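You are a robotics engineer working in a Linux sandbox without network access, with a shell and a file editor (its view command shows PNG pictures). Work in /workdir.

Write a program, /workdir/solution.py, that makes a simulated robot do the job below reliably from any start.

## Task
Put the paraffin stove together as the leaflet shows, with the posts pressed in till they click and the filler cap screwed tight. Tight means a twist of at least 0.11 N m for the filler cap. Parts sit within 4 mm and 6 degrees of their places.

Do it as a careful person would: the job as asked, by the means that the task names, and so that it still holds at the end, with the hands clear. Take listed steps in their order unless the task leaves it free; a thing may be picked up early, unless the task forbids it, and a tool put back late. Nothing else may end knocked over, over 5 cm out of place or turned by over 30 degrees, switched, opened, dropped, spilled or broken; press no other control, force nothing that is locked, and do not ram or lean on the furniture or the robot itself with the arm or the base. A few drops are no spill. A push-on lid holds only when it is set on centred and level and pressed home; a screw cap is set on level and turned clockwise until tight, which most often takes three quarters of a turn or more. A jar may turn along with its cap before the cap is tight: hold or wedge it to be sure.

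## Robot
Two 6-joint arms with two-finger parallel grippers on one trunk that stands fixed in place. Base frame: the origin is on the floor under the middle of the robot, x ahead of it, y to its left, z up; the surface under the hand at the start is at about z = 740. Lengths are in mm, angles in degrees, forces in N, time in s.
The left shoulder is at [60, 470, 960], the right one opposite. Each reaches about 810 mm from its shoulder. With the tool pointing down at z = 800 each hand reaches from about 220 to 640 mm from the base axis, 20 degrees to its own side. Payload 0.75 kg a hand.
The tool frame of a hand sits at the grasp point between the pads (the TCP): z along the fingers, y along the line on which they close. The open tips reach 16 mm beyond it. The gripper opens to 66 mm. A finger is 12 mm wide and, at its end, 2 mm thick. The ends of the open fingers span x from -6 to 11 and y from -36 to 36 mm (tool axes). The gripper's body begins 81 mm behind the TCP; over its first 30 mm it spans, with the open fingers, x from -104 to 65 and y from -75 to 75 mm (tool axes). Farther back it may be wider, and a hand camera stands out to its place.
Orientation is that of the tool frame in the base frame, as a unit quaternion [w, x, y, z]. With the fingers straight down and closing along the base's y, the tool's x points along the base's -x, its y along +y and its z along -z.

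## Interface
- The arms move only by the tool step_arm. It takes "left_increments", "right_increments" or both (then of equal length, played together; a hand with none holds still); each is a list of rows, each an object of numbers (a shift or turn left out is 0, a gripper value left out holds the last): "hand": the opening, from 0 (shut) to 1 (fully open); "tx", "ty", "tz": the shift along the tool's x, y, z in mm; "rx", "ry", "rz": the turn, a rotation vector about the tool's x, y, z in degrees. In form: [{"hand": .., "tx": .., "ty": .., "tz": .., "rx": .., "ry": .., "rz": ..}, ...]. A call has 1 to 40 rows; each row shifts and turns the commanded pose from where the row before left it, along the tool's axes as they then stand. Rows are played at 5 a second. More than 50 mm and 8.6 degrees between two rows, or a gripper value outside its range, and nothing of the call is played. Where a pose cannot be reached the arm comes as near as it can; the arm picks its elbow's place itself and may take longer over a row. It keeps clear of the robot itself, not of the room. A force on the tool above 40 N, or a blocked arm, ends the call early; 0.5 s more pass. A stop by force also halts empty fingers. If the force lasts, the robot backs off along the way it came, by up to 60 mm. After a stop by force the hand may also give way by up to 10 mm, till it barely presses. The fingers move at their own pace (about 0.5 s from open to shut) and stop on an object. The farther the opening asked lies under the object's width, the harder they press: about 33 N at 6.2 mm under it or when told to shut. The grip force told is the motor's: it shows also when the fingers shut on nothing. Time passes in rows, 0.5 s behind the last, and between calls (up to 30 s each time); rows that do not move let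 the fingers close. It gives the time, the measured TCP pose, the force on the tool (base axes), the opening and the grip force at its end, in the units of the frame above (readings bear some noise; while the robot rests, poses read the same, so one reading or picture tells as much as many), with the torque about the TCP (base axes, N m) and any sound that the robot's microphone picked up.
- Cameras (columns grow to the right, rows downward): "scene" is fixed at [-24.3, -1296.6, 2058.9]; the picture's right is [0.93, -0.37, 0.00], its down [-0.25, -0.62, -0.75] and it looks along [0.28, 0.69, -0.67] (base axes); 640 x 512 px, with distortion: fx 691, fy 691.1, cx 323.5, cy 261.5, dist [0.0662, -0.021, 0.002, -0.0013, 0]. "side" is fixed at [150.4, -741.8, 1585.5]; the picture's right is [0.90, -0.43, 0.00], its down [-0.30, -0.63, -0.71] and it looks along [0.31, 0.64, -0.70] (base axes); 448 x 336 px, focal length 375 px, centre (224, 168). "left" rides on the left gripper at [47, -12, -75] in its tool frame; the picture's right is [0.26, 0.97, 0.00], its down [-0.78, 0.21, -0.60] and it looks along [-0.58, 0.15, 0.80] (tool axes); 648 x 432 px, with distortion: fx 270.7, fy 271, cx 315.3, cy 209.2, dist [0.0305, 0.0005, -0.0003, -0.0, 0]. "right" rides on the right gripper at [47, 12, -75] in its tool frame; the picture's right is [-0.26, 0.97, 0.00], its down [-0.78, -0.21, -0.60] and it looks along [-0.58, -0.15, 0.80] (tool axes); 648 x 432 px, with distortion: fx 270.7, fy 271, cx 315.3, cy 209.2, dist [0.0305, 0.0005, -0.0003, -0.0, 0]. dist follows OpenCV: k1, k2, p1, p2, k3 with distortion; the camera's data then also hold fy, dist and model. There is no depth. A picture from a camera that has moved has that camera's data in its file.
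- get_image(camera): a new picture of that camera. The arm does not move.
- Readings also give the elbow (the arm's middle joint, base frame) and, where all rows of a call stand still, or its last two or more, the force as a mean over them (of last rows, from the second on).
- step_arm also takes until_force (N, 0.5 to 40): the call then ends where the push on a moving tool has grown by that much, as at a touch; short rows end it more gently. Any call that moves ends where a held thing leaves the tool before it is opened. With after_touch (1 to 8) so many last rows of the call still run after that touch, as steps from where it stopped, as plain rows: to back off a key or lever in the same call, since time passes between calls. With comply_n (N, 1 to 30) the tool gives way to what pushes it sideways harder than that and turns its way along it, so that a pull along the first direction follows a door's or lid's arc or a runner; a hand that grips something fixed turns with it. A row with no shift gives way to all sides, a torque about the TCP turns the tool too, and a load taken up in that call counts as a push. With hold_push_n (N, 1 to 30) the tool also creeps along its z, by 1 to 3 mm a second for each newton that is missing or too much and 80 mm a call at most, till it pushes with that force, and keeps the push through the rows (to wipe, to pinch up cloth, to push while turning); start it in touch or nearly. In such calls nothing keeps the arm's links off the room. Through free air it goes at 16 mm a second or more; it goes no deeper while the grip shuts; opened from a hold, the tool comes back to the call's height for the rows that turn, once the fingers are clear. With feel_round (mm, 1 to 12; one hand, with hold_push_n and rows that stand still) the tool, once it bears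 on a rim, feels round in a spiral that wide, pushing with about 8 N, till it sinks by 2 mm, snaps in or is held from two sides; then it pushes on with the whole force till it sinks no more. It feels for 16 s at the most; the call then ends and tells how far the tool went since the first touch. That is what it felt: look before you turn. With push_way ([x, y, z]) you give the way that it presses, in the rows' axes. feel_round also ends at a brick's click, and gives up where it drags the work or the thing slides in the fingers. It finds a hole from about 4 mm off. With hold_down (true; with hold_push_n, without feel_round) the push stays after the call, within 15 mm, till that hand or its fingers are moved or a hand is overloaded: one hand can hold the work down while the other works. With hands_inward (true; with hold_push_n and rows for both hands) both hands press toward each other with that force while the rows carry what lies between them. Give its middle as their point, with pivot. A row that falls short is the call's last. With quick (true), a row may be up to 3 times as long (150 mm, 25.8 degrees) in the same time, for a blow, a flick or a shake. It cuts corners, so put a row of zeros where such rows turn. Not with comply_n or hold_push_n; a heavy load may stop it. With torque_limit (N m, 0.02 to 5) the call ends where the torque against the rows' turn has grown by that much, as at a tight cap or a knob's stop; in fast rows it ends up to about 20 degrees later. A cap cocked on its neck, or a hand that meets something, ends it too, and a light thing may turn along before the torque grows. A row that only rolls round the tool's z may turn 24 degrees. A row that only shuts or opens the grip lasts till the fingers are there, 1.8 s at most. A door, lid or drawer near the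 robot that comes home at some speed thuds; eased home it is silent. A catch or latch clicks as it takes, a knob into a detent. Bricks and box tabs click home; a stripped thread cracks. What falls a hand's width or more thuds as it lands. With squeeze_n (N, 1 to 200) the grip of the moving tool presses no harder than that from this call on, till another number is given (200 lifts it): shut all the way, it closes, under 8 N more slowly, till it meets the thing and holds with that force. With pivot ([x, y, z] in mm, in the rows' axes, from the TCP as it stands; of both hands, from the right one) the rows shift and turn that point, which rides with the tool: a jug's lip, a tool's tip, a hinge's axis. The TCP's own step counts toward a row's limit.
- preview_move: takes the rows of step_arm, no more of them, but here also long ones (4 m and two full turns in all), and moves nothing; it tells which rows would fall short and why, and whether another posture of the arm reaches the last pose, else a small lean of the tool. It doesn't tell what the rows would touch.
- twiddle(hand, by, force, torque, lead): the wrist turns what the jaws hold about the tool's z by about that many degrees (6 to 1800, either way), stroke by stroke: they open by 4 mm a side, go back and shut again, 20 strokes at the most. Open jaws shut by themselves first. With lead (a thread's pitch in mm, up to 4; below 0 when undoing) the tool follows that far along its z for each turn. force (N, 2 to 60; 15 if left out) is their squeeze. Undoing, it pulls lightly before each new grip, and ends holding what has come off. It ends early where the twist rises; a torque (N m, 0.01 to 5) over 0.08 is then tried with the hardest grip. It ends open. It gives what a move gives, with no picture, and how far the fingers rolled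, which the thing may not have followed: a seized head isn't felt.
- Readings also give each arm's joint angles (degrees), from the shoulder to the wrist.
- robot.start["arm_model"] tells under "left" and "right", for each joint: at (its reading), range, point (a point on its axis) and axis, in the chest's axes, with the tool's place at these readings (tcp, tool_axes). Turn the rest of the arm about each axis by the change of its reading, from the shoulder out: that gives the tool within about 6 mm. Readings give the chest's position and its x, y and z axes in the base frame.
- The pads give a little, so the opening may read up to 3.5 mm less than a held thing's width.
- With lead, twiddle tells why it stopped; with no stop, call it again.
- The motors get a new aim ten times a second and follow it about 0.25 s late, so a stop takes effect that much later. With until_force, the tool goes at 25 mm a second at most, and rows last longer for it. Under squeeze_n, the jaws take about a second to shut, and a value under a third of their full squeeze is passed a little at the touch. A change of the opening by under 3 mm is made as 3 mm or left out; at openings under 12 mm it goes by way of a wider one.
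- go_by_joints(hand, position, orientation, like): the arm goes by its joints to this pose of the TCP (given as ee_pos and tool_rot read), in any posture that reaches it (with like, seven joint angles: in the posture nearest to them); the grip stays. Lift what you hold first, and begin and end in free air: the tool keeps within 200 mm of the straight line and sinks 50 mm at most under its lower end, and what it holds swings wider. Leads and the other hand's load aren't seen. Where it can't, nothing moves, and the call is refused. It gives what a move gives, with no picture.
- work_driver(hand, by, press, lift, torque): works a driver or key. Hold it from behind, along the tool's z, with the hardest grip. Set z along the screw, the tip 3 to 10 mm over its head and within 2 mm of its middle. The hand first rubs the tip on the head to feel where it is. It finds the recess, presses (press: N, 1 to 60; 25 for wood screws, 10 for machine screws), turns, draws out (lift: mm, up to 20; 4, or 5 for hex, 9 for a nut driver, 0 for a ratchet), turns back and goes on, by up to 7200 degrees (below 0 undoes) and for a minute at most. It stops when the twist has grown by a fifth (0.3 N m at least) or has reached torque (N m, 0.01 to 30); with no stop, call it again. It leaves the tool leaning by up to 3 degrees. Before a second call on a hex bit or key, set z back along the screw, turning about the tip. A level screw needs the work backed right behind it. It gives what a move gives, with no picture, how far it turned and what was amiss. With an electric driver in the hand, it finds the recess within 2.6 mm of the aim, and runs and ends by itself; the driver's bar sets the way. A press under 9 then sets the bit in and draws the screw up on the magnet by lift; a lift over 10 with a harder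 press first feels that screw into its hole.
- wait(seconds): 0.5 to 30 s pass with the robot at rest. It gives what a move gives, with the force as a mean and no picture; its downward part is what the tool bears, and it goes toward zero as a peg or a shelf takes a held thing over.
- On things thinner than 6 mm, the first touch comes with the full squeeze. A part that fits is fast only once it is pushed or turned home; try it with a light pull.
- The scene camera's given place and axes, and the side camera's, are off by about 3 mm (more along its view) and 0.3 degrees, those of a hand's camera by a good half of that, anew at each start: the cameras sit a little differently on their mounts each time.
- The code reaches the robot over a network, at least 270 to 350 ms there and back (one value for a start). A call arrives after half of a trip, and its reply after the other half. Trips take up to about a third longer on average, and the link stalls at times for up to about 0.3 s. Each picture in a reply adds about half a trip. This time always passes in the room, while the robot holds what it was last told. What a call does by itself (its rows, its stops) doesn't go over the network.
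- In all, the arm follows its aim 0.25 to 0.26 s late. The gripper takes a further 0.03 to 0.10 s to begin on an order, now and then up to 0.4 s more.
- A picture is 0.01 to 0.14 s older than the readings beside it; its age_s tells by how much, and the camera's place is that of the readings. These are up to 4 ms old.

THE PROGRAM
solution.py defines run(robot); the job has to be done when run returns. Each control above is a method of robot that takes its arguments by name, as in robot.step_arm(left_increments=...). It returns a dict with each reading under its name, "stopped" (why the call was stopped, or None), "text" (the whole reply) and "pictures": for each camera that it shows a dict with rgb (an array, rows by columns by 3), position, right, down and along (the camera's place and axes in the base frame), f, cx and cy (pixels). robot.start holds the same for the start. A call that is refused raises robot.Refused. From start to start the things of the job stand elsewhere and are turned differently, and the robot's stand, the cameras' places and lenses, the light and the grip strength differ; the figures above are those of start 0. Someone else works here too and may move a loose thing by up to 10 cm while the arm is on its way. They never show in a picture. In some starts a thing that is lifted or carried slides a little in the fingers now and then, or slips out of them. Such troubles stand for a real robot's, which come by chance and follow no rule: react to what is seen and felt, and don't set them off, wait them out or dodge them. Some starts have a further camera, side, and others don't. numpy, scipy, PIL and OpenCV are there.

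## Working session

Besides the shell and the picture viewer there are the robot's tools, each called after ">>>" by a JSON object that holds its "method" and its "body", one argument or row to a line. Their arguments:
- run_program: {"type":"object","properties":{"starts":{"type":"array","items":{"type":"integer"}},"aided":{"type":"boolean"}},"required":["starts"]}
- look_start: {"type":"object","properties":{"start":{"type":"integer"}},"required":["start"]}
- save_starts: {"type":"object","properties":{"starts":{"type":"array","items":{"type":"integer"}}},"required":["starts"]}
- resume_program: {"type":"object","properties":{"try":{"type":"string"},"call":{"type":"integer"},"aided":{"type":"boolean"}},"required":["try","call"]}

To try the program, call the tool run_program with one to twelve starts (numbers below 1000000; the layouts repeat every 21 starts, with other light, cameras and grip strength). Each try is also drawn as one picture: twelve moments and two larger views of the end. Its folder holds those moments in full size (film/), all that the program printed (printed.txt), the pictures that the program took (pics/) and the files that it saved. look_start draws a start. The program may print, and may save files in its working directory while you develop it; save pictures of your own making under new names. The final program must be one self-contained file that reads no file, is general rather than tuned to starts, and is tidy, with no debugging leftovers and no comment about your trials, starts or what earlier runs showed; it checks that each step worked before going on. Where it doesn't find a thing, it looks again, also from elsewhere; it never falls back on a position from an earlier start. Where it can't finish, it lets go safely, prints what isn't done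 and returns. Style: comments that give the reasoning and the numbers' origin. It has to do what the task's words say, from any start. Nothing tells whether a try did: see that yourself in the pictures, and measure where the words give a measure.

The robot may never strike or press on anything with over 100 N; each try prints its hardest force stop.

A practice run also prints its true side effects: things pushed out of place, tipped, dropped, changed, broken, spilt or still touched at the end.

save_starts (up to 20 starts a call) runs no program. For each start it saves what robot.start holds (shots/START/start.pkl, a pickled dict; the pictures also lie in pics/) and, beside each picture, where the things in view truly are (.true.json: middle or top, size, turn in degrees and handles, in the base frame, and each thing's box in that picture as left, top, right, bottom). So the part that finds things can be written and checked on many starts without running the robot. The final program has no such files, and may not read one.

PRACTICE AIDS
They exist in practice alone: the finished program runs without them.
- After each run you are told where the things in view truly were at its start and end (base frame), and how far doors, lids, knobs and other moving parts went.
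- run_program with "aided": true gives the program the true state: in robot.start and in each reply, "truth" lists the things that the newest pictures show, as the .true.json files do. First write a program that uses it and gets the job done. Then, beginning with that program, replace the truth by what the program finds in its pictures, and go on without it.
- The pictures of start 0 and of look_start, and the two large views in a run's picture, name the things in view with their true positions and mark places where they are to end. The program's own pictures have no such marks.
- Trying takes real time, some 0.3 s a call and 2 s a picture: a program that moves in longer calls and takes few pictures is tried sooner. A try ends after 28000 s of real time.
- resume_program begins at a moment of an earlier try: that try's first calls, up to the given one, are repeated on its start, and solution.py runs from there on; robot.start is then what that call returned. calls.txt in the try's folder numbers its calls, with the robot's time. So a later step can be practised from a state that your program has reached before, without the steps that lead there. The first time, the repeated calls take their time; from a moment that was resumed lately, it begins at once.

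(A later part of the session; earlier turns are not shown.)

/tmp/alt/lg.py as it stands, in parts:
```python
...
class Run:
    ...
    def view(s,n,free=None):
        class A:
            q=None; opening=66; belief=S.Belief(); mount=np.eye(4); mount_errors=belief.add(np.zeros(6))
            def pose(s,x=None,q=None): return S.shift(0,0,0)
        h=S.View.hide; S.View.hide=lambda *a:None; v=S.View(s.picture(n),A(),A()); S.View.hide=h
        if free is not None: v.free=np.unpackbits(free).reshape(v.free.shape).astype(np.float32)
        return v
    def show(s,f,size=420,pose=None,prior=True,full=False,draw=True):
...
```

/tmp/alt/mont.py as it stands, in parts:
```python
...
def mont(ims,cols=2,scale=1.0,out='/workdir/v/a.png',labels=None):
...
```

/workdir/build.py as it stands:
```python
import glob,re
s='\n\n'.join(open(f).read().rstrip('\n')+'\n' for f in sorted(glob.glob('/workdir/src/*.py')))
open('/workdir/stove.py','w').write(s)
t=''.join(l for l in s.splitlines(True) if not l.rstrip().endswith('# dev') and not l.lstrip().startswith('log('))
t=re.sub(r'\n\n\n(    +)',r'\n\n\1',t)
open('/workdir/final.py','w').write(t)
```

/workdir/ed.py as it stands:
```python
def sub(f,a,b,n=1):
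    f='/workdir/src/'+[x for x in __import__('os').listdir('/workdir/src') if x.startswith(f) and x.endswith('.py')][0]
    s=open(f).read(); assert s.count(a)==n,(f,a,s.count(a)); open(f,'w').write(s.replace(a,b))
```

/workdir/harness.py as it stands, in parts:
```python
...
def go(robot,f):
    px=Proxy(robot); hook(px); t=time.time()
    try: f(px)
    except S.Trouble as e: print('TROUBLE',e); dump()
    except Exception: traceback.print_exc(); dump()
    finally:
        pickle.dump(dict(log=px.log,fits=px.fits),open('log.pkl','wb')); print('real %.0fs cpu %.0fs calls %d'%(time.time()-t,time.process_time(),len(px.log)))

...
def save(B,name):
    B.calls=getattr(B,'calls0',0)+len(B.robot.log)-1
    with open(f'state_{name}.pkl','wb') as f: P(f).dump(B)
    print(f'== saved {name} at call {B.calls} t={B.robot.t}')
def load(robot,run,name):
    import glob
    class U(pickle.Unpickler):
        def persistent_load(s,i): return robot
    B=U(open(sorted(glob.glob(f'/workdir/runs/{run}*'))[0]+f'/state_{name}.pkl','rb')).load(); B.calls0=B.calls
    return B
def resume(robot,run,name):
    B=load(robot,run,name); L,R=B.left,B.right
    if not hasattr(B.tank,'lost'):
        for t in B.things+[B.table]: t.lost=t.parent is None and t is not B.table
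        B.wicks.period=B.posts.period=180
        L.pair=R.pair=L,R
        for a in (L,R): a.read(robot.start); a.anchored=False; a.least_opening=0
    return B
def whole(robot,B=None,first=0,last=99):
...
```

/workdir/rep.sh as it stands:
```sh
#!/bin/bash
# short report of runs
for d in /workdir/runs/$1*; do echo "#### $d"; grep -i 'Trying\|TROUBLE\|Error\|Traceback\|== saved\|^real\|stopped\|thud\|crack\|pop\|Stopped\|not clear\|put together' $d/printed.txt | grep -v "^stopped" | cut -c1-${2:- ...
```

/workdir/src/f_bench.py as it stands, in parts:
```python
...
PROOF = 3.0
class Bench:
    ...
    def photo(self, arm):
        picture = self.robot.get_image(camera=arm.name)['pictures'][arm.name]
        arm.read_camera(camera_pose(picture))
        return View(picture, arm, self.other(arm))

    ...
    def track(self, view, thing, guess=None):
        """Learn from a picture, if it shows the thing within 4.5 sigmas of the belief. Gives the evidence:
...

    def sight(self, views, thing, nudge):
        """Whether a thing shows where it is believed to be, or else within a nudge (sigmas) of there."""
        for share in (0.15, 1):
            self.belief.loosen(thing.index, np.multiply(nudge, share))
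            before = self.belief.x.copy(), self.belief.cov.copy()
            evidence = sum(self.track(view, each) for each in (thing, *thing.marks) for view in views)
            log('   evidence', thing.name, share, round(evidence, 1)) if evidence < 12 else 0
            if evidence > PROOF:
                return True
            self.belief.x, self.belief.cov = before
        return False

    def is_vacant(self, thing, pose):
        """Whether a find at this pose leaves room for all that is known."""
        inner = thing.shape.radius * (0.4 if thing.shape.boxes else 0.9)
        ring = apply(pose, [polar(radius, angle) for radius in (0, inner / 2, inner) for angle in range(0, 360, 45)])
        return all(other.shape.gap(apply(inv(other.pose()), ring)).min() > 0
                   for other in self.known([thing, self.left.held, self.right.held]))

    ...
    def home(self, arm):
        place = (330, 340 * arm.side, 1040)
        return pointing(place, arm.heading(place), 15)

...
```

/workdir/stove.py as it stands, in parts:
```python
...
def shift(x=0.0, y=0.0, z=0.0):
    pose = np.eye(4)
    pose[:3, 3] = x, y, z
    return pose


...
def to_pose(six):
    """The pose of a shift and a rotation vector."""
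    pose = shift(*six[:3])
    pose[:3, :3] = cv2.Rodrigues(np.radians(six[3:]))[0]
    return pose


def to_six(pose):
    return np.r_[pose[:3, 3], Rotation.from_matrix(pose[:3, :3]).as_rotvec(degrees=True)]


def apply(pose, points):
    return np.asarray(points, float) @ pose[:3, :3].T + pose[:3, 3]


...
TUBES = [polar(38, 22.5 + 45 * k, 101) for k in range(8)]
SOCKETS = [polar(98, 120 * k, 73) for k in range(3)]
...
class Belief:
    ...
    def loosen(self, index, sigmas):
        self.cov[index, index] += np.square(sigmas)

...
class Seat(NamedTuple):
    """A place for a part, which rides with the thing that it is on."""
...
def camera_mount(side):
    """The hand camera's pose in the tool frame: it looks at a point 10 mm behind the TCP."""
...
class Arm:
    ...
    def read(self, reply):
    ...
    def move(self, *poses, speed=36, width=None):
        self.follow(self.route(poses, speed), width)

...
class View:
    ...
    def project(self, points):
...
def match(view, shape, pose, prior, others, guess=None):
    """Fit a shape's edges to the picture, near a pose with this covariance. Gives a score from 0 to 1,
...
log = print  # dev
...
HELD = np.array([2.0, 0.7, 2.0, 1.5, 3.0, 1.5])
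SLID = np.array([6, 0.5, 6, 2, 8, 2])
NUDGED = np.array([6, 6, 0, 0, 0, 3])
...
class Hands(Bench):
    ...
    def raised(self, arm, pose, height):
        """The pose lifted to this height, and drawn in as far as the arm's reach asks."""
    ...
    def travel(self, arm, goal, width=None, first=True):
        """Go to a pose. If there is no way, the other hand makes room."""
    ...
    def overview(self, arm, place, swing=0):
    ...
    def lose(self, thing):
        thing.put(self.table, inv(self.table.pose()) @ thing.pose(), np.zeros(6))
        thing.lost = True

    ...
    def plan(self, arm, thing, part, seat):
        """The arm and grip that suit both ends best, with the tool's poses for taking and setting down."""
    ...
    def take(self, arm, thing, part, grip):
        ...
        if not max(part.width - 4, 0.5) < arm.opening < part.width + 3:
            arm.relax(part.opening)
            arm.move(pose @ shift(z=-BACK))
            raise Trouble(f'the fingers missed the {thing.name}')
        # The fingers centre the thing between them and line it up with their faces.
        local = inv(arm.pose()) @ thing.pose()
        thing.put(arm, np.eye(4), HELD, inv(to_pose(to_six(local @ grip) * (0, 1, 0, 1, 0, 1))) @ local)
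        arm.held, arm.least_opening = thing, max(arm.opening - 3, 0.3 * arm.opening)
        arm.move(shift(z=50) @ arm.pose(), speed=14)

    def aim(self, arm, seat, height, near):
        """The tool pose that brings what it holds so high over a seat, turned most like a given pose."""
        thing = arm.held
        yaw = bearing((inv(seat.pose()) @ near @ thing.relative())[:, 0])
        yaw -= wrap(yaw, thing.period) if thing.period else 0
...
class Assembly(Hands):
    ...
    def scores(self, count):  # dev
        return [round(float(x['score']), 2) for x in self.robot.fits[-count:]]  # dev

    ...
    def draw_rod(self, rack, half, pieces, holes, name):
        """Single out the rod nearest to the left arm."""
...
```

```bash
cd /workdir; ./rep.sh 038; for s in 7 8; do grep '^[0-9]\+ -\?[0-9]' runs/038_start$s/printed.txt | tail -3 | cut -c1-120; grep 'evidence' runs/038_start$s/printed.txt | tr -d '\n' | sed 's/   evidence/;/g'; echo;  grep -A1 'lower' runs/038_start$s/printed.txt | grep -v '^--' | cut -c1-250 | sed -n '1,28p'; done
```

```text
#### /workdir/runs/038_start7
s0@47 s1@102 s2@302 s3@407 s4@485 s5@516 s6@540 real 1326s cpu 63s calls 543
#### /workdir/runs/038_start8
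s0@49 s1@104 s2@302 s3@410 s4@496 Trying again, as the drip plate did not go in.
s5@548 s6@575 real 1426s cpu 67s calls 578
17 0.02 -0.01 32.4 [ 0.01 -0.85 24.19] [-3.8 -1.3 17.4]
18 0.16 0.13 32.0 [ 0.01 -0.86 23.8 ] [-3.8 -1.3 17.4]
19 0.25 0.22 32.8 [ 0.11 -0.86 24.12] [-3.8 -1.3 17.4]
; flame spreader 0.15 10.7; post rack 0.15 10.7; drip plate 0.15 3.3
  lower 0.5,-0.7,11.1 0.6,-1.1,9.5 0.1,-0.5,7.4 -0.3,-0.0,4.2 -0.4,-0.1,0.4 -0.5,0.5,-2.3 -0.5,0.6,-5.3 -0.3,0.3,-6.4/10 z -0.4 tilt 0.5 [-1.6  1.5 10.6]
check filler cap [-0.56  0.12 -0.05 -0.54 -0.72 49.92] [0.36, 0.66, 0.43, 0.68]
  lower -0.1,0.4,8.6 0.3,-0.4,7.4 -0.0,0.3,4.9 0.4,-0.1,2.7 -0.3,0.2,-0.8 -0.9,0.2,-3.9 -0.6,0.2,-6.2 -0.1,-0.2,-25.0 0.0,-0.0,-45.0 -0.3,0.3,-61.6 z 33.4 tilt 0.1 [ 1.  -0.9  1.3]
check wick [-0.13 -0.03 -0.55 -0.25 -0.06  9.19] [0.47, 0.43, 0.7, 0.65]
  lower -0.6,0.2,10.2 -1.7,0.6,7.0 0.4,0.9,6.2 0.5,-0.7,5.0 0.4,-0.6,2.5 0.3,-1.5,2.3 1.2,0.3,0.1 0.1,0.3,-1.0 -0.2,0.1,-2.5 -0.7,-0.6,-5.3 -0.0,0.4,-25.4 0.1,0.5,-44.9 -0.3,0.3,-60.1 z 34.9 tilt 0.2 [ 0.6 -1.5  1.3]
check wick [-0.07 -0.24 -0.6  -0.03 -0.13 -0.11] [0.45, 0.44, 0.58, 0.67]
  lower 0.8,0.8,12.2 -0.0,-1.2,9.3 0.4,0.0,5.2 0.6,1.1,2.9 -1.5,-0.4,0.9 0.4,0.6,0.1 0.1,-0.8,-2.3 0.2,-1.0,-4.6 -0.8,-1.0,-23.9 -0.5,-0.1,-43.6 -0.4,0.1,-60.2 z 34.8 tilt 0.4 [ 0.4 -1.8  1.7]
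check wick [-0.06 -0.11 -0.5   0.03 -0.12 29.07] [0.43, 0.51, 0.64, 0.62]
  lower -0.6,-0.1,11.9 -0.1,0.1,8.9 0.8,0.1,6.8 -1.0,-0.2,2.7 -0.2,1.0,0.8 -0.8,-0.6,0.0 0.1,-0.3,-0.5 0.5,-0.2,-2.1 0.5,0.5,-5.7 -0.2,-0.5,-25.0 -0.6,-0.8,-43.5 -0.2,-0.7,-60.8 z 34.2 tilt 0.6 [ 1.2 -2.9  2.2]
check wick [ 0.16  0.01 -0.77  0.01 -0.05  9.84] [0.42, 0.44, 0.6, 0.51]
  lower 0.2,-0.1,12.2 0.3,-0.1,8.8 -0.0,-0.0,6.2 -0.8,0.5,2.6 -1.2,1.0,0.2 -0.0,-0.2,-0.6 0.1,-0.9,-2.9 -1.1,-0.3,-5.8 1.2,-0.6,-23.9 1.0,-0.1,-42.6 -0.4,0.3,-61.5 z 33.5 tilt 0.3 [ 1.  -0.4  1.5]
check wick [ -0.12   0.08  -0.61  -0.11  -0.17 -19.96] [0.37, 0.45, 0.74, 0.55]
  lower 0.2,0.3,12.9 0.5,0.1,9.7 -0.6,-0.9,6.3 0.7,0.5,4.9 -0.1,-0.5,2.3 -0.5,0.1,-2.3 -0.5,0.0,-4.1 -0.8,0.0,-23.6 -1.0,0.3,-42.3 -0.8,0.3,-61.7 z 33.3 tilt 0.2 [ 1.4 -1.8  1.7]
check wick [-0.09 -0.1  -0.71  0.1  -0.13  9.98] [0.36, 0.47, 0.72, 0.61]
  lower 0.2,0.8,12.1 -0.8,-0.2,9.3 0.3,-0.0,5.6 0.7,-0.3,4.1 0.7,1.0,0.2 -0.6,-0.8,-2.2 -0.4,0.1,-6.6 -0.0,1.2,-24.5 -0.7,0.6,-44.1 -0.5,-0.0,-60.7 z 34.3 tilt 0.1 [1.  0.1 1. ]
check wick [-0.07 -0.31 -0.44  0.08 -0.1  20.33] [0.36, 0.43, 0.69, 0.6]
  lower 0.4,0.4,11.4 -0.2,-0.2,8.5 -0.3,0.3,4.5 -0.3,-0.1,2.7 -0.5,0.4,-1.8 0.5,-0.5,-3.5 -0.4,0.3,-8.3 0.3,0.0,-26.5 -0.0,0.1,-45.8 -0.0,0.4,-61.0 z 34.0 tilt 0.2 [ 1.3 -1.4  1.5]
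check wick [  0.03  -0.34  -0.49   0.14   0.08 -19.54] [0.35, 0.4, 0.57, 0.54]
  lower 0.2,0.8,10.4 0.2,0.4,7.5 -0.4,-0.4,2.8 0.2,-0.6,0.0 -0.3,0.4,-2.4 0.1,0.6,-4.7 0.6,1.3,-4.8/2 1.3,2.0,-5.4/9 z 0.6 tilt 0.4 [-2.1 -0.8 10.7]
check narrow sleeve [   0.46    1.14    0.9    -0.13    0.07 -109.78] [0.33, 0.53, 0.17, 0.48]
  lower -0.3,0.2,12.0 -0.3,0.6,8.2 0.9,-0.9,5.2 -0.4,-0.2,3.0 -0.2,0.1,1.7 -0.1,0.2,-0.9 -0.1,0.1,-3.4 0.5,-0.6,-7.8/5 z 1.2 tilt 0.1 [1.1 1.6 5.6]
held wide sleeve [-0.76 -0.22 -0.85  0.59 -0.23 -0.43] [0.36, 0.55, 0.27, 0.44] [515.66  37.53   3.59]
  lower -0.1,-0.4,12.3 -0.1,0.2,8.2 0.4,0.8,7.1 -0.2,-0.3,2.2 0.2,0.2,1.0 -0.6,-0.5,-5.3 -0.1,0.2,-5.9 0.4,0.7,-6.5/2 0.9,1.5,-7.0/8 z -0.0 tilt 0.4 [-1.5 -1.1  8. ]
held heat jacket [-1.03 -0.41 -0.11 -0.85 -0.57 -0.14] [0.3, 0.44, 0.2, 0.3] [516.03  37.45   3.75]
  lower -0.3,0.8,11.4 0.2,-0.2,7.8 0.6,0.3,6.1 0.0,-0.6,1.4 -0.5,0.2,-0.5 -0.2,1.1,-2.1/3 0.7,2.0,-2.2/4 1.0,3.0,-3.5/10 z 2.5 tilt 0.8 [ 2.   3.  10.9]
check flame spreader [   0.32   -0.38    0.93    0.04    0.2  -150.09] [0.21, 0.64, 0.25, 0.27]
  lower 0.5,-0.3,12.0 0.2,-0.1,8.4 -0.0,0.2,4.0 0.2,0.1,0.8 -0.4,0.3,-1.9 -0.2,0.1,-4.8 0.1,-0.3,-14.3 1.3,-1.2,-14.4 1.8,-2.2,-14.4/4 2.8,-3.2,-14.8/7 z 3.2 tilt 0.9 [-0.1  0.5  7.8]
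   press [ 1.43 -1.86  3.21] 134.9 [-0.1  0.5  7.8] []
17 0.03 -0.02 32.1 [ 1.15 -1.05 24.87] [-3.5 -3.  15.5]
18 0.2 0.15 32.7 [ 1.15 -0.95 24.79] [-3.5 -3.  15.5]
19 0.26 0.21 32.7 [ 1.43 -1.09 26.66] [-3.5 -3.  15.5]
; heat jacket 0.15 11.1; drip plate 0.15 -1.9; drip plate 0.15 -7.9; drip plate 0.15 -9.4
  lower -0.6,0.5,9.2 -0.3,0.3,7.3/2 -0.1,0.2,5.2 0.1,-0.6,2.7/2 0.4,-0.7,1.4/4 -0.4,0.1,-1.3 -0.5,0.3,-3.7 -0.2,0.1,-6.5/2 -0.2,-0.0,-6.6/10 z -0.6 tilt 0.3 [-2.   1.5  9.7]
check filler cap [-0.58 -0.02 -0.23 -0.36 -1.02 30.05] [0.36, 0.64, 0.41, 0.66]
  lower 0.3,0.6,12.9 -0.8,-0.6,7.2 -0.1,0.2,5.1 0.4,0.6,3.5 -0.3,-0.9,1.9 0.6,1.4,0.1 -1.0,-0.0,-1.1 -0.3,-1.0,-1.9 0.7,-0.4,-4.7 -0.7,0.9,-23.8 -0.9,0.6,-44.1 0.1,-0.2,-58.4 -0.2,-0.4,-62.1 z 32.9 tilt 0.7 [ 0.8 -1.1  1.7]
check wick [   0.07   -0.14   -0.46   -0.18   -0.43 -160.06] [0.44, 0.44, 0.74, 0.69]
  lower 0.1,1.0,11.9 -0.1,-0.4,7.8 0.2,-1.2,5.4 0.7,1.1,4.0 -0.0,0.6,3.1 -0.2,0.5,2.1 -0.3,0.4,-1.5 -0.6,-0.7,-4.4 0.3,-0.8,-24.4 -0.4,-0.0,-43.3 -0.2,-0.1,-61.1 z 33.9 tilt 0.6 [ 1.3 -1.6  0.8]
check wick [  -0.14    0.06   -0.5     0.31   -0.26 -170.53] [0.45, 0.47, 0.73, 0.61]
  lower -0.9,-0.1,11.2 0.1,1.7,7.1 -0.1,0.8,6.1 0.2,-0.3,3.9 -0.7,-0.4,-0.5 0.6,-0.6,-1.9 0.5,-0.6,-3.7 0.6,-0.5,-7.3 0.2,0.1,-26.8 -0.0,0.4,-45.8 -0.2,-0.1,-60.9 z 34.1 tilt 0.5 [ 1.1 -1.8  2.5]
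check wick [  -0.3     0.21   -0.77    0.34    0.1  -130.93] [0.38, 0.5, 0.61, 0.71]
  lower -0.2,0.4,11.9 -0.3,0.2,8.4 -0.2,0.3,5.9 -0.2,-0.2,2.4 -0.1,-0.0,0.1 0.4,-0.5,-3.8 0.1,-0.3,-6.9 -0.1,-0.4,-26.5 -0.4,-0.3,-47.1 -0.6,-0.1,-60.1 z 34.9 tilt 0.4 [ 0.6 -0.3  1.5]
check wick [ -0.05   0.21  -0.58  -0.36   0.02 149.62] [0.4, 0.47, 0.64, 0.57]
  lower -0.3,1.0,10.2 0.2,0.8,8.2 -0.9,0.2,4.8 -0.5,0.8,3.9 -0.3,-0.3,-0.1 0.9,-0.4,-0.3 -0.0,-0.3,-3.7 -0.4,-0.3,-5.1 -0.5,-1.1,-24.5 0.3,0.1,-43.3 -0.5,0.3,-60.8 z 34.2 tilt 0.4 [ 1.5 -1.9  1.4]
check wick [ -0.21   0.14  -0.47  -0.45   0.12 169.93] [0.39, 0.46, 0.81, 0.57]
  lower -0.1,0.2,11.4 -0.5,0.9,6.7 -0.7,1.1,6.0 0.4,-1.1,5.6 -0.1,-0.3,2.9 -0.3,-0.2,0.3 -0.6,0.1,-2.2 0.2,-1.0,-3.0 0.2,-0.9,-5.8 -0.6,-0.2,-25.8 -0.5,-0.4,-44.9 -0.8,-0.5,-61.5 z 33.5 tilt 0.4 [ 0.6 -1.2  0.5]
check wick [  -0.18    0.09   -0.62    0.19   -0.15 -169.91] [0.38, 0.5, 0.74, 0.62]
  lower -0.8,0.8,13.7 0.3,-0.1,10.1 0.7,-0.4,9.0 0.2,-0.1,7.7 0.8,-1.0,7.3 -0.6,-0.2,1.3 -0.2,0.4,-0.9 -0.0,0.2,-5.2 -0.5,1.3,-28.2 -0.2,1.0,-46.1 -0.8,0.6,-61.1 z 33.9 tilt 0.1 [ 1.4 -0.4  0.1]
check wick [   0.2    -0.15   -0.6     0.05    0.15 -159.71] [0.36, 0.47, 0.67, 0.65]
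  lower 0.5,0.0,12.6 -0.1,0.7,8.5 -0.2,-0.8,6.5 0.3,-0.0,3.8 -0.5,0.9,-0.8 0.1,1.1,-4.2 -0.0,-1.0,-21.8 -0.7,-1.1,-42.2 0.2,0.0,-60.4 z 34.6 tilt 0.3 [ 0.7 -1.8  1. ]
check wick [ -0.     0.06  -0.7   -0.24   0.09 140.04] [0.36, 0.39, 0.65, 0.58]
  lower 0.1,-0.6,10.0 -0.2,-0.8,7.7 -0.6,0.7,4.9 -0.6,0.5,1.7 0.3,0.1,-0.7 -0.0,-0.1,-3.2 0.6,-0.1,-4.2/3 1.1,0.4,-4.1/3 1.5,0.5,-3.9/4 2.3,1.0,-4.1/9 z 1.9 tilt 1.0 [-4.3 -2.9 10.2]
check narrow sleeve [ 0.67  0.15  1.1  -0.03  0.11 90.16] [0.34, 0.5, 0.2, 0.37]
  lower -0.9,-0.9,8.2 -1.1,-0.7,5.3 0.1,0.7,3.3 0.1,0.8,2.5 -0.9,-0.7,-3.2 0.5,0.9,-6.7/2 1.1,1.5,-6.9/5 z 2.1 tilt 0.2 [0.9 1.6 4.7]
held wide sleeve [-2.68  0.69 -0.46  0.78 -1.22 -1.52] [0.4, 0.28, 0.2, 0.32] [531.58  39.84   4.58]
  lower -0.9,-0.6,10.8 -1.0,-0.4,8.5 -0.2,-0.3,4.6 0.4,0.2,3.4 0.1,-0.3,-1.2 -0.2,-0.7,-3.2 0.7,0.9,-4.9 0.5,1.0,-6.7 1.0,2.1,-7.4/7 z -0.4 tilt 0.6 [ 0.6 -1.7  7.1]
   evidence heat jacket 0.15 11.1
  lower -0.1,-1.7,8.6 -1.4,-0.7,3.5 -0.1,-0.5,2.3 -0.1,-0.7,1.9 0.1,1.2,0.6 -0.6,0.3,-2.9 -0.3,0.6,-4.5 0.8,1.4,-4.4/6 z 1.6 tilt 0.5 [0.5 0.4 6.8]
check flame spreader [   0.65    1.03    0.95   -0.09    0.18 -119.5 ] [0.19, 0.56, 0.21, 0.26]
  lower 1.8,0.3,12.3 -0.2,1.1,7.6 -1.8,0.8,3.2 -0.6,-0.9,3.5 -0.4,-0.7,3.2 1.0,-0.6,2.0 0.0,0.2,-1.0 0.8,-0.0,-2.2 1.1,-0.3,-2.9 1.1,0.9,-7.1 -0.1,-0.1,-14.3 0.9,-1.1,-14.7/3 2.5,-2.5,-14.7/7 z 3.3 tilt 1.2 [ 3.6 -1.7  7.5]
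   press [ 1.17 -0.98  3.25] 134.1 [ 3.6 -1.7  7.5] []
```

View /workdir/runs/038_start8/film.png

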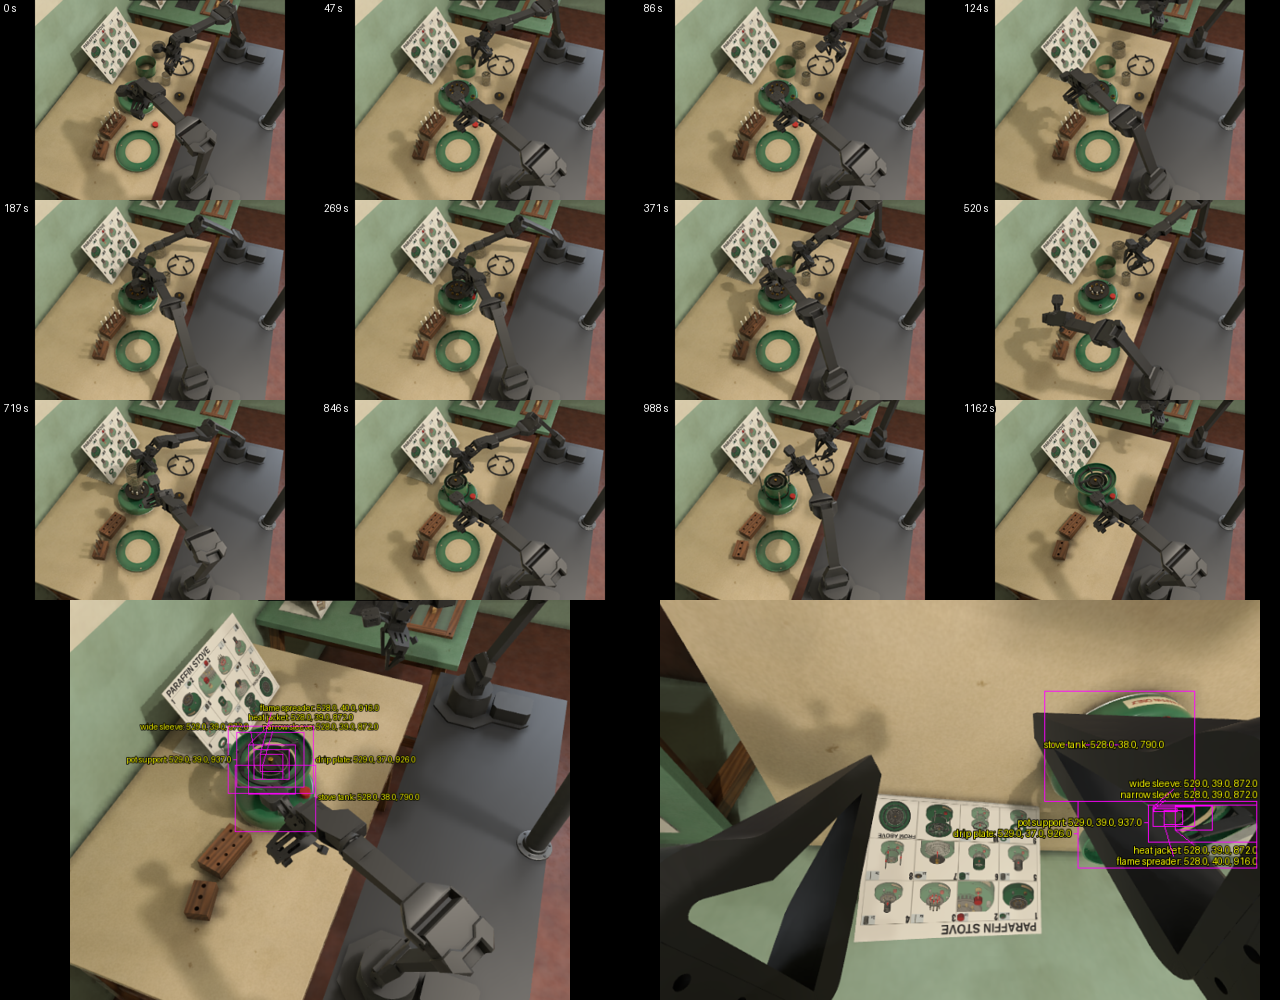

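```bash
cd /workdir; cat > t43.py <<'E'
from lg import *
import sys
ims=[]
for run in ('035_start2','036_start2','037_start5','037_start6','038_start7','038_start8'):
    r=Run(run); fs=[f for f in r.fits if f['name']=='drip plate' and f['arm']=='left']
    seen=set()
    for f in fs:
        if f['n'] in seen: continue
        last=[g for g in fs if g['n']==f['n']][-1]; seen.add(f['n'])
        T=S.camera_mount(1)@f['pose']
        if np.linalg.norm(T[:3,3])>130 or f['call']<5 : continue
        v=r.view(f['n'],f['free'])
        # wide prior about the grip's x axis
        Tt=S.inv(S.camera_mount(1))   # tool in camera
        J=np.array([S.to_six(S.inv(f['pose'])@Tt@S.to_pose(1e-3*u)@T) for u in np.eye(6)]).T*1e3
        P=J@np.diag([2,1,2,5,3,2.])**2@J.T
        sc,n,ch,info=S.match(v,f['shape'],f['pose'],P,f['others'])
        inhand=lambda pose: S.to_six(S.camera_mount(1)@pose@S.inv(T))
        sd=np.sqrt(np.diag(S.inv(J)@S.inv(S.inv(P)+info)@S.inv(J).T))
        print(run,f['n'],'wide',round(sc,2),n,inhand(f['pose']@S.to_pose(ch)),'sd',sd[3:],'| run',round(last['score'],2),inhand(last['pose']@S.to_pose(last['change'])))
        if run=='038_start8' and len(ims)<3: ims.append(r.show(f,pose=f['pose']@S.to_pose(ch),full=True,size=640))
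mont(ims,3)
E
python3 t43.py; cat mont.py
```

```text
035_start2 110 wide 0.44 38 [ 0.42 -0.19 -0.52 -0.23 -0.02 -0.96] sd [0.37 1.01 0.88] | run 0.44 [ 0.61 -0.21 -0.38 -0.23  0.01 -0.8 ]
035_start2 112 wide 0.41 35 [-0.08 -0.47 -0.06 -0.53 -0.4  -0.14] sd [0.41 1.02 0.88] | run 0.35 [-0.32 -0.22 -0.14 -0.03  0.01 -0.23]
035_start2 114 wide 0.41 35 [ 0.07 -0.23 -0.07 -0.11  0.82 -0.26] sd [0.42 1.17 0.89] | run 0.4 [-0.08 -0.16 -0.09 -0.05  0.02 -0.19]
035_start2 116 wide 0.39 36 [ 0.1  -0.22 -0.15 -0.06 -0.28 -0.34] sd [0.42 0.97 0.88] | run 0.36 [ 0.44 -0.11  0.12 -0.02 -0.   -0.18]
035_start2 118 wide 0.4 37 [ 0.09 -0.16 -0.17  0.    0.05 -0.26] sd [0.43 0.94 0.88] | run 0.41 [ 0.3  -0.09  0.04 -0.    0.   -0.14]
035_start2 120 wide 0.45 40 [ 0.19 -0.07 -0.51  0.41  0.44 -0.24] sd [0.31 0.52 0.86] | run 0.42 [ 0.64 -0.03  0.02  0.02  0.04 -0.1 ]
036_start2 3 wide 0.36 45 [-0.33 -0.18  0.22  0.08  1.5   1.2 ] sd [0.63 1.42 0.32] | run 0.32 [ 0.11 -0.06  0.07  0.14  0.06  0.88]
036_start2 5 wide 0.32 42 [-0.82  0.97 -0.84  4.63  3.1   0.07] sd [0.81 1.71 0.43] | run 0.35 [ 0.1   0.45 -4.85  1.15  2.44 -0.64]
036_start2 7 wide 0.37 48 [ 0.93 -0.14  0.12 -0.59  0.82 -0.19] sd [0.87 1.78 0.43] | run 0.31 [ 0.92 -0.03  0.57 -0.03 -0.04 -0.34]
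036_start2 9 wide 0.39 42 [-0.35  0.05 -0.58 -0.24  0.53  0.63] sd [0.76 1.53 0.36] | run 0.32 [-0.18  0.16 -0.23  0.03  0.02  0.38]
037_start5 111 wide 0.45 47 [-0.27 -1.04  1.33  2.42 -3.52  3.06] sd [0.55 1.36 0.22] | run 0.18 [-0.36  0.05  0.8  -0.03 -0.17 -0.57]
037_start5 113 wide 0.45 35 [-0.9  -1.23  0.31  1.96 -1.95  4.75] sd [0.58 1.56 0.24] | run 0.1 [-0.82  0.01  0.15 -0.02  0.04  0.28]
037_start6 110 wide 0.34 36 [ 0.1   0.6   0.07 -0.    0.35  0.05] sd [0.6  1.51 0.42] | run 0.33 [ 0.24  0.64  0.09  0.05 -0.04 -0.05]
037_start6 112 wide 0.43 34 [-0.64  0.95 -0.63  3.12  1.95 -0.11] sd [0.61 1.28 0.33] | run 0.23 [-0.43 -0.09 -2.65  0.38  0.93 -0.1 ]
038_start7 115 wide 0.37 79 [-0.61  1.61 -0.26  7.62 -1.28  0.93] sd [0.15 0.2  0.12] | run 0.22 [ 0.24 -0.03  2.38  3.52 -3.7   0.49]
038_start7 117 wide 0.41 54 [ 0.34  0.63 -1.93 -0.35 -0.71  0.71] sd [0.19 0.38 0.15] | run 0.28 [-0.87  0.56 -1.5   0.04 -0.05  0.46]
038_start8 116 wide 0.34 79 [-2.24  1.83 -1.06  8.08 -0.87  2.48] sd [0.14 0.19 0.11] | run 0.33 [-2.25  1.63 -1.42  8.2  -0.54  2.58]
038_start8 118 wide 0.39 56 [ 0.23 -0.51  0.54 -3.35  2.01  0.73] sd [0.18 0.33 0.13] | run 0.37 [ 0.17 -0.4   0.87 -3.38  2.08  0.73]
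038_start8 120 wide 0.35 83 [-0.32  0.88 -0.35  4.71 -0.13 -0.52] sd [0.13 0.17 0.11] | run 0.34 [-0.43  0.81 -0.16  4.68  0.14 -0.47]
038_start8 122 wide 0.36 65 [ 0.41 -0.49  0.51 -0.65 -0.06  0.46] sd [0.16 0.22 0.13] | run 0.19 [ 0.31 -0.24  0.   -0.09 -0.13  0.41]
import sys,cv2,numpy as np
def mont(ims,cols=2,scale=1.0,out='/workdir/v/a.png',labels=None):
    ims=[cv2.imread(i) if isinstance(i,str) else i for i in ims]
    ims=[cv2.resize(i,None,fx=scale,fy=scale,interpolation=cv2.INTER_CUBIC if scale>1 else cv2.INTER_AREA) for i in ims]
    h=max(i.shape[0] for i in ims);w=max(i.shape[1] for i in ims)
    rows=(len(ims)+cols-1)//cols
    M=np.zeros((rows*h,cols*w,3),np.uint8)
    for k,i in enumerate(ims):
        y,x=k//cols*h,k%cols*w
        M[y:y+i.shape[0],x:x+i.shape[1]]=i if i.ndim==3 else i[...,None]
        if labels: cv2.putText(M,str(labels[k]),(x+4,y+16),0,0.5,(0,255,255),1)
    cv2.imwrite(out,M)
if __name__=='__main__':
    f=sys.argv[3:]
    mont(f,int(sys.argv[1]),float(sys.argv[2]),labels=[x.split('/')[-1] for x in f])
```

```bash
cd /workdir; cat > e3.py <<'E'
from ed import sub
s=open('/workdir/src/f_bench.py').read()
a=s.index('    def sight(self'); b=s.index('    def is_vacant')
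sub('f',s[a:b],'''    def sight(self, views, thing, nudge):
        """Whether a thing shows where it is believed to be, or within a nudge (sigmas) of there. A fit can
        stick at wrong edges, so wide searches that start from either view may outbid the close one."""
        best = PROOF, self.belief.x, self.belief.cov
        _, x, cov = best
        for share, order, weight in ((0.15, 1, 1.0), (1, 1, 0.8), (1, -1, 0.8))[:len(views) + 1]:
            self.belief.x, self.belief.cov = x.copy(), cov.copy()
            self.belief.loosen(thing.index, np.multiply(nudge, share))
            evidence = weight * sum(self.track(view, each) for each in (thing, *thing.marks) for view in views[::order])
            log('   evidence', thing.name, share, order, round(evidence, 1), 'best', round(best[0], 1)) if (evidence < 10 if share < 1 else evidence > best[0]) else 0
            if evidence > best[0]:
                best = evidence, self.belief.x, self.belief.cov
        evidence, self.belief.x, self.belief.cov = best
        return evidence > PROOF

''')
sub('g','SLID = np.array([6, 0.5, 6, 2, 8, 2])','SLID = np.array([6, 0.8, 6, 4, 8, 3])')
sub('g','''        arm.move(shift(z=50) @ arm.pose(), speed=14)
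''','''        arm.move(shift(z=50) @ arm.pose(), speed=14)
        if part.tips:
            # How it hangs has to be known before it is carried over anything.
            self.sight([self.photo(arm)], thing, SLID)
            log('hangs', self.belief.x[thing.index], self.scores(2))
''')
E
python3 e3.py; python3 build.py
cat > solution.py <<'E'
import sys; sys.path.insert(0,'/workdir')
from harness import *
def drop(B,arm,thing,part,seat,lift,share,tag):
    arm,take,put=B.plan(arm,thing,part,seat)
    B.take(arm,thing,part,S.inv(thing.pose())@take)
    pose=S.shift(z=lift-50)@arm.pose()
    if share:
        d=(put[:3,3]-pose[:3,3])*(1,1,0)*share; pose=S.shift(*d)@pose
    arm.move(pose,speed=14)
    arm.held=None; where=thing.pose()
    arm.move(S.shift(z=12)@arm.pose(),speed=6,width=min(66,arm.opening+7))
    B.lose(thing); print(tag,'dropped at',where[:3,3],arm.heard.split()); arm.heard=''
    arm.move(B.raised(arm,arm.pose(),1040))
    B.views=[v for sw in (0,25,-25) for v in B.overview(arm,where[:2,3],sw)]
    print([ (t['centre'],t['yaw'],t['tilt']) for t in B.robot.truth if t['name']==thing.name and t['tilt']>0 or t['name']==thing.name and thing.name not in('wick','post')])
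    B.dropped=thing; B.truth=B.robot.truth
    for v in B.views: v.maps={}
    save(B,tag); B.views=[]
def f(robot):
    B=resume(robot,'038_start7','s1'); L,R=B.left,B.right
    holes=list(S.WICK_HOLES)
    for k,(lift,share) in enumerate(((30,0),(45,0),(75,0),(110,0.3))):
        drop(B,L,B.draw_rod(B.wicks,S.WICK_RACK,S.wick_pieces,holes,'wick'),S.WICK_PART,S.Seat(B.tank,S.shift(*S.TUBES[0][:2],6)),lift,share,'w%d'%k)
    holes=list(S.POST_HOLES)
    for k,(lift,share) in enumerate(((40,0),(70,0),(100,0.25))):
        drop(B,L,B.draw_rod(B.posts,S.POST_RACK,S.post_pieces,holes,'post'),S.POST_PART,S.Seat(B.tank,S.shift(*S.SOCKETS[1][:2],55)),lift,share,'p%d'%k)
    B.travel(L,B.home(L))
    for t,p in ((B.narrow,S.NARROW_PART),(B.wide,S.WIDE_PART),(B.spreader,S.SPREADER_PART),(B.support,S.SUPPORT_PART)):
        drop(B,R,t,p,S.Seat(B.tank,S.shift(z=150)),60,0,t.name.split()[-1]+t.name[0])
def run(robot): go(robot,f)
E
```

```text
(no output)
```

>>> {"method": "resume_program", "body": {
  "try": "038_start7",
  "call": 102,
  "aided": true
}}

```text
start 7: the program ran to its end; ended at 642 s after 158 calls; force stops 0; side effects: none; picture: runs/039_start7/film.png
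truly, at the start (base frame, mm): stove tank middle [513.0, 39.0, 790.0], turned -86.0 degrees; wick middle [585.0, 315.0, 803.0], turned -85.0 degrees; wick middle [588.0, 281.0, 803.0], turned -85.0 degrees; wick middle [591.0, 247.0, 803.0], turned -85.0 degrees; wick middle [594.0, 213.0, 803.0], turned -85.0 degrees; wick middle [620.0, 318.0, 803.0], turned -85.0 degrees; wick middle [624.0, 284.0, 803.0], turned -85.0 degrees; wick middle [627.0, 251.0, 803.0], turned -85.0 degrees; wick middle [630.0, 217.0, 803.0], turned -85.0 degrees; narrow sleeve middle [402.0, -189.0, 780.0], turned -70.0 degrees; wide sleeve middle [584.0, -339.0, 780.0], turned -97.0 degrees; heat jacket middle [568.0, -192.0, 780.0], turned -90.0 degrees; flame spreader middle [293.0, -142.0, 752.0], turned -116.0 degrees; drip plate middle [392.0, 369.0, 748.0], turned -98.0 degrees; pot support middle [362.0, -362.0, 756.0], turned -85.0 degrees; post middle [629.0, 455.0, 814.0], turned -105.0 degrees
truly, at the end (base frame, mm): stove tank middle [513.0, 39.0, 790.0], turned -86.0 degrees; wick middle [581.0, 312.0, 803.0], turned -84.0 degrees; wick middle [588.0, 283.0, 803.0], turned -82.0 degrees; wick middle [588.0, 244.0, 803.0], turned -68.0 degrees; wick middle [593.0, 213.0, 803.0], turned -84.0 degrees; wick middle [599.0, 239.0, 837.0], turned -83.0 degrees; wick middle [621.0, 285.0, 803.0], turned -84.0 degrees; wick middle [625.0, 251.0, 803.0], turned -84.0 degrees; wick middle [629.0, 217.0, 803.0], turned -84.0 degrees; narrow sleeve middle [455.0, -106.0, 769.0], turned 90.0 degrees; wide sleeve middle [567.0, -366.0, 780.0], turned -97.0 degrees; heat jacket middle [570.0, -192.0, 780.0], turned -90.0 degrees; flame spreader middle [304.0, -131.0, 752.0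], turned -116.0 degrees; drip plate middle [392.0, 369.0, 748.0], turned -98.0 degrees; pot support middle [362.0, -364.0, 756.0], turned -86.0 degrees; post middle [586.0, 373.0, 808.0], turned -106.0 degrees
 -0.07  0.27  0.02 -0.49 -0.11] [ 0.12 -0.02  0.14  0.06]
grasp [0.87 0.63 1.53] opening 8.6 [0.59, 0.6]
p0 dropped at [614.72 389.03 782.67] []
[]
== saved p0 at call 173 t=428.8
plan post left 12.2 26.0 [-13.  53.  56.  28.  64. -78.] [-42.  34.  80.   4.  41.  -7.]
miss [ 1.7  -0.65  1.28] [ 0.03  0.19 -0.64 -0.25  0.24  0.65] [ 0.19 -0.22  0.11  0.12]
grasp [-0.94 -1.68 -0.98] opening 8.6 [0.4, 0.39]
p1 dropped at [621.98 419.5  810.72] []
[]
== saved p1 at call 187 t=460.8
plan post left 16.4 26.0 [-1. 45. 71. -2. 39.  8.] [-42.  34.  80.   4.  41.  -7.]
miss [-1.34 -0.22  0.34] [ 0.01 -0.19  0.2  -0.17  0.18  0.42] [ 0.18 -0.17  0.04 -0.  ]
grasp [ 0.16 -0.1  -1.13] opening 8.6 [0.52, 0.52]
  [92] !! step_arm None ['heard: thud']
p2 dropped at [588.67 368.21 843.61] ['thud']
[]
== saved p2 at call 201 t=490.9
plan narrow sleeve right 11.2 44.0 [  25.   59.   65.   33.   87. -139.] [50. 54. 43. -8. 40.  7.]
miss [ 0.01 -0.63 -0.64] [-0.04 -0.12  0.27 -0.08 -0.31 -0.08] [ 0.15 -0.15 -0.07  0.05]
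grasp [0.9  0.13 0.29] opening 56.9 [0.5, 0.5]
sleeven dropped at [ 405.2  -189.94  798.41] []
[([455.0, -106.0, 769.0], 90.0, 90)]
== saved sleeven at call 216 t=529.4
plan wide sleeve right 10.8 38.0 [  3.  48.  80.  48.  30. -79.] [ 47.  56.  35. -12.  53.  15.]
   evidence wide sleeve 0.15 1 9.2 best 3.0
miss [-1.63  1.17 -0.37] [ 0.24 -0.21  0.37 -0.4  -0.3   0.24] [ 0.01  0.04 -0.01 -0.09]
grasp [ 1.    1.3  -0.44] opening 1.8 [0.19, 0.19]
   evidence wide sleeve 0.15 1 5.9 best 3.0
hangs [-0.37 -0.14 -1.04  0.27 -0.54 -0.36] [0.19, 0.19]
sleevew dropped at [ 579.69 -340.49  795.31] []
[([567.0, -366.0, 780.0], -97.0, 0)]
== saved sleevew at call 231 t=561.7
plan flame spreader right 11.5 40.0 [  45.   62.   65.   19.   88. -155.] [50. 57. 43. -7. 40.  7.]
miss [-0.76 -0.28 -0.41] [ 0.05 -0.21  0.44 -0.01 -0.42 -0.08] [ 0.01  0.17 -0.07 -0.08]
grasp [-0.24  0.08  0.6 ] opening 13.0 [0.4, 0.4]
spreaderf dropped at [ 296.45 -141.08  797.7 ] []
[([304.0, -131.0, 752.0], -116.0, 0)]
== saved spreaderf at call 245 t=601.6
plan pot support right 11.8 35.0 [   2.   49.   90.   22.   71. -154.] [49. 50. 55. -1. 41. -3.]
miss [-0.58  0.11 -0.69] [ 0.05 -0.09  0.29 -0.   -0.39 -0.1 ] [-0.02  0.23 -0.06 -0.08]
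grasp [-0.08  0.29  0.76] opening 5.8 [0.37, 0.38]
hangs [ 0.11  0.3  -0.38  0.57  1.5   0.17] [0.32, 0.32]
supportp dropped at [ 362.47 -364.79  793.03] []
[([362.0, -364.0, 756.0], -86.0, 0)]
== saved supportp at call 260 t=641.2
real 343s cpu 12s calls 159
```

```bash
cd /workdir; grep 'dropped\|^\[' runs/039_start7/printed.txt | cut -c1-200; cat > t44.py <<'E'
import harness as H,numpy as np,stove as S,cv2
from mont import mont
ims=[]
for tag in 'w0 w1 w2 w3 p0 p1 p2 sleeven sleevew'.split():
    B=H.load(None,'039_start7',tag); v=B.views[0]
    c=v.project(S.apply(S.inv(v.pose()),np.r_[B.dropped.pose()[:2,3],770])); x,y=np.int32(c)
    im=np.pad(np.uint8(v.image[...,::-1]),((100,100),(100,100),(0,0)))[y+100-90:y+100+90,x+100-110:x+100+110]; ims.append(im)
mont(ims,3,2.2)
E
python3 t44.py
```

```text
w0 dropped at [584.12 313.56 771.68] []
[([583.0, 315.0, 803.0], -86.0, 1)]
w1 dropped at [585.79 276.93 787.69] []
[([584.0, 316.0, 803.0], -84.0, 4)]
w2 dropped at [591.53 243.05 817.83] []
[([584.0, 316.0, 803.0], -84.0, 4), ([588.0, 283.0, 803.0], -82.0, 5), ([592.0, 245.0, 803.0], -68.0, 3)]
w3 dropped at [600.69 237.87 851.96] []
[([581.0, 312.0, 803.0], -84.0, 2), ([588.0, 283.0, 803.0], -82.0, 5), ([588.0, 244.0, 803.0], -68.0, 4), ([599.0, 241.0, 837.0], -83.0, 2)]
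p0 dropped at [614.72 389.03 782.67] []
[]
p1 dropped at [621.98 419.5  810.72] []
[]
p2 dropped at [588.67 368.21 843.61] ['thud']
[]
sleeven dropped at [ 405.2  -189.94  798.41] []
[([455.0, -106.0, 769.0], 90.0, 90)]
sleevew dropped at [ 579.69 -340.49  795.31] []
[([567.0, -366.0, 780.0], -97.0, 0)]
spreaderf dropped at [ 296.45 -141.08  797.7 ] []
[([304.0, -131.0, 752.0], -116.0, 0)]
supportp dropped at [ 362.47 -364.79  793.03] []
[([362.0, -364.0, 756.0], -86.0, 0)]
```

View /workdir/v/a.png

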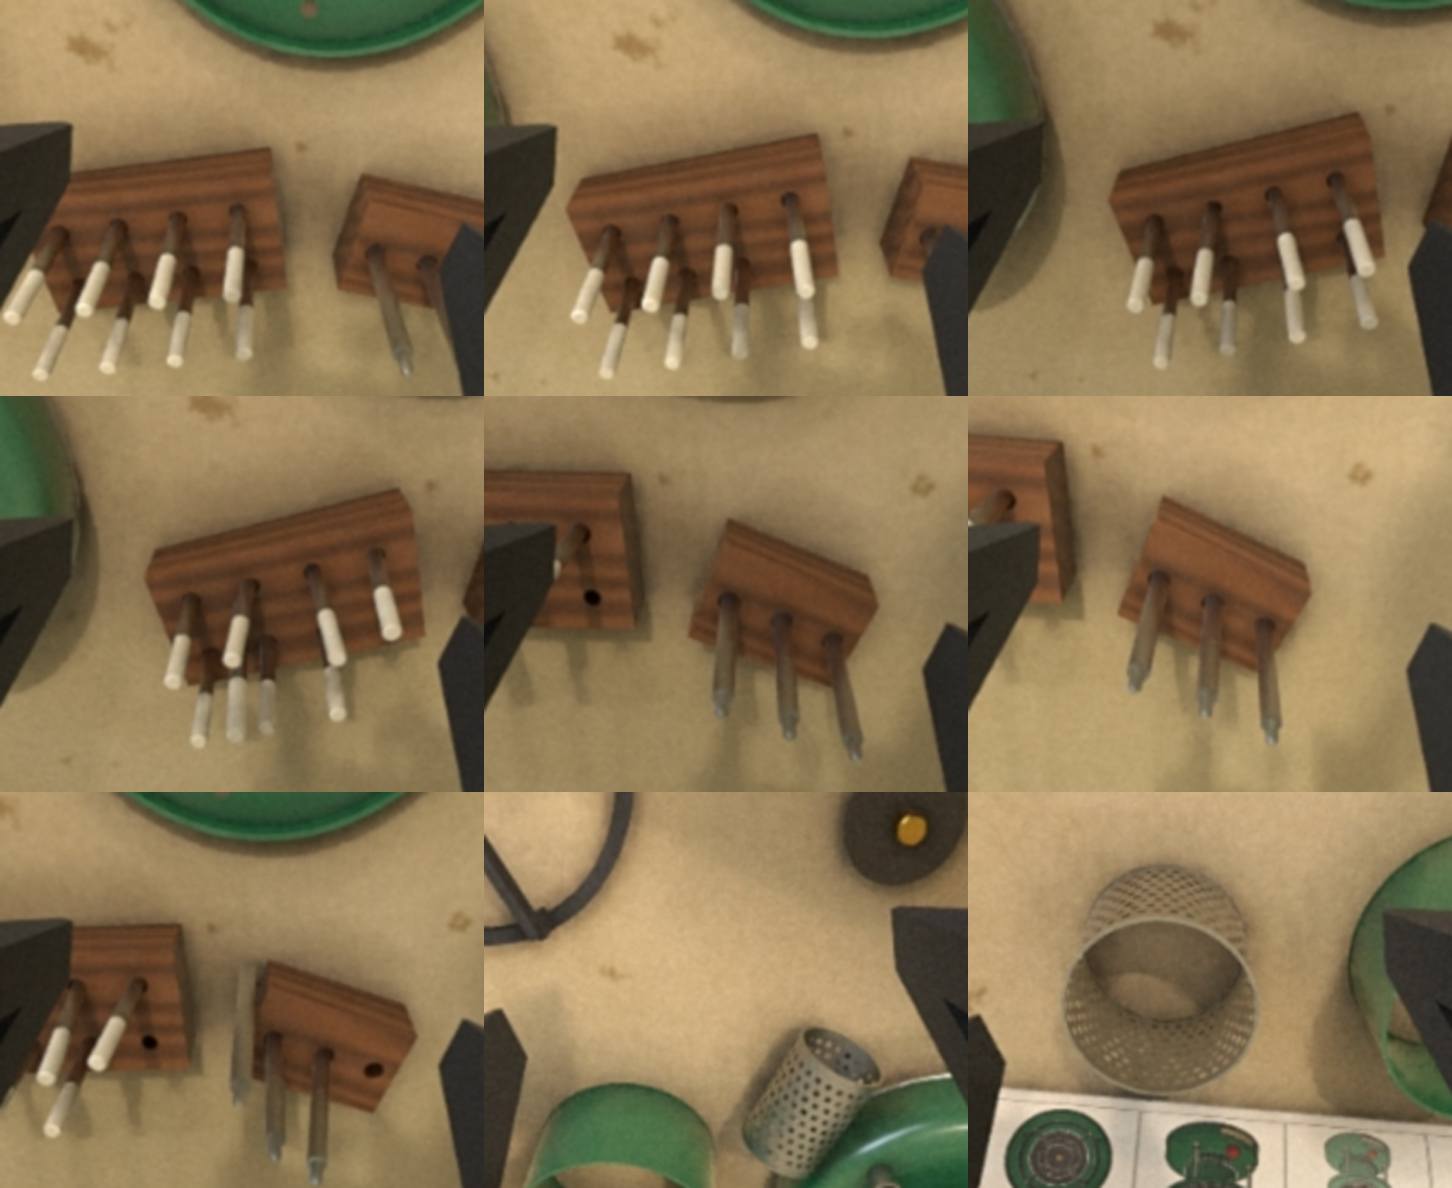

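```bash
cd /workdir; cat > solution.py <<'E'
import sys; sys.path.insert(0,'/workdir')
from harness import *
def f(robot):
    B=resume(robot,'037_start5','s4'); whole(robot,B,5)
def run(robot): go(robot,f)
E
python3 - <<'E'
import json,glob,numpy as np,cv2
from mont import mont
ims=[]
for f in sorted(glob.glob('/workdir/shots/5/pics/*.png')):
    im=cv2.imread(f); J=json.load(open(f[:-4]+'.json')); 
    c=J.get('camera',J); 
    try:
        p=np.array([352,197,750])-c['position']; z=p@c['along']; u=c['f']*(p@c['right'])/z+c['cx']; v=c['f']*(p@c['down'])/z+c['cy']
        cv2.circle(im,(int(u),int(v)),14,(255,0,255),1)
    except Exception as e: print(J.keys(),e)
    ims.append(im)
mont(ims,2)
E
```

```text
(no output)
```

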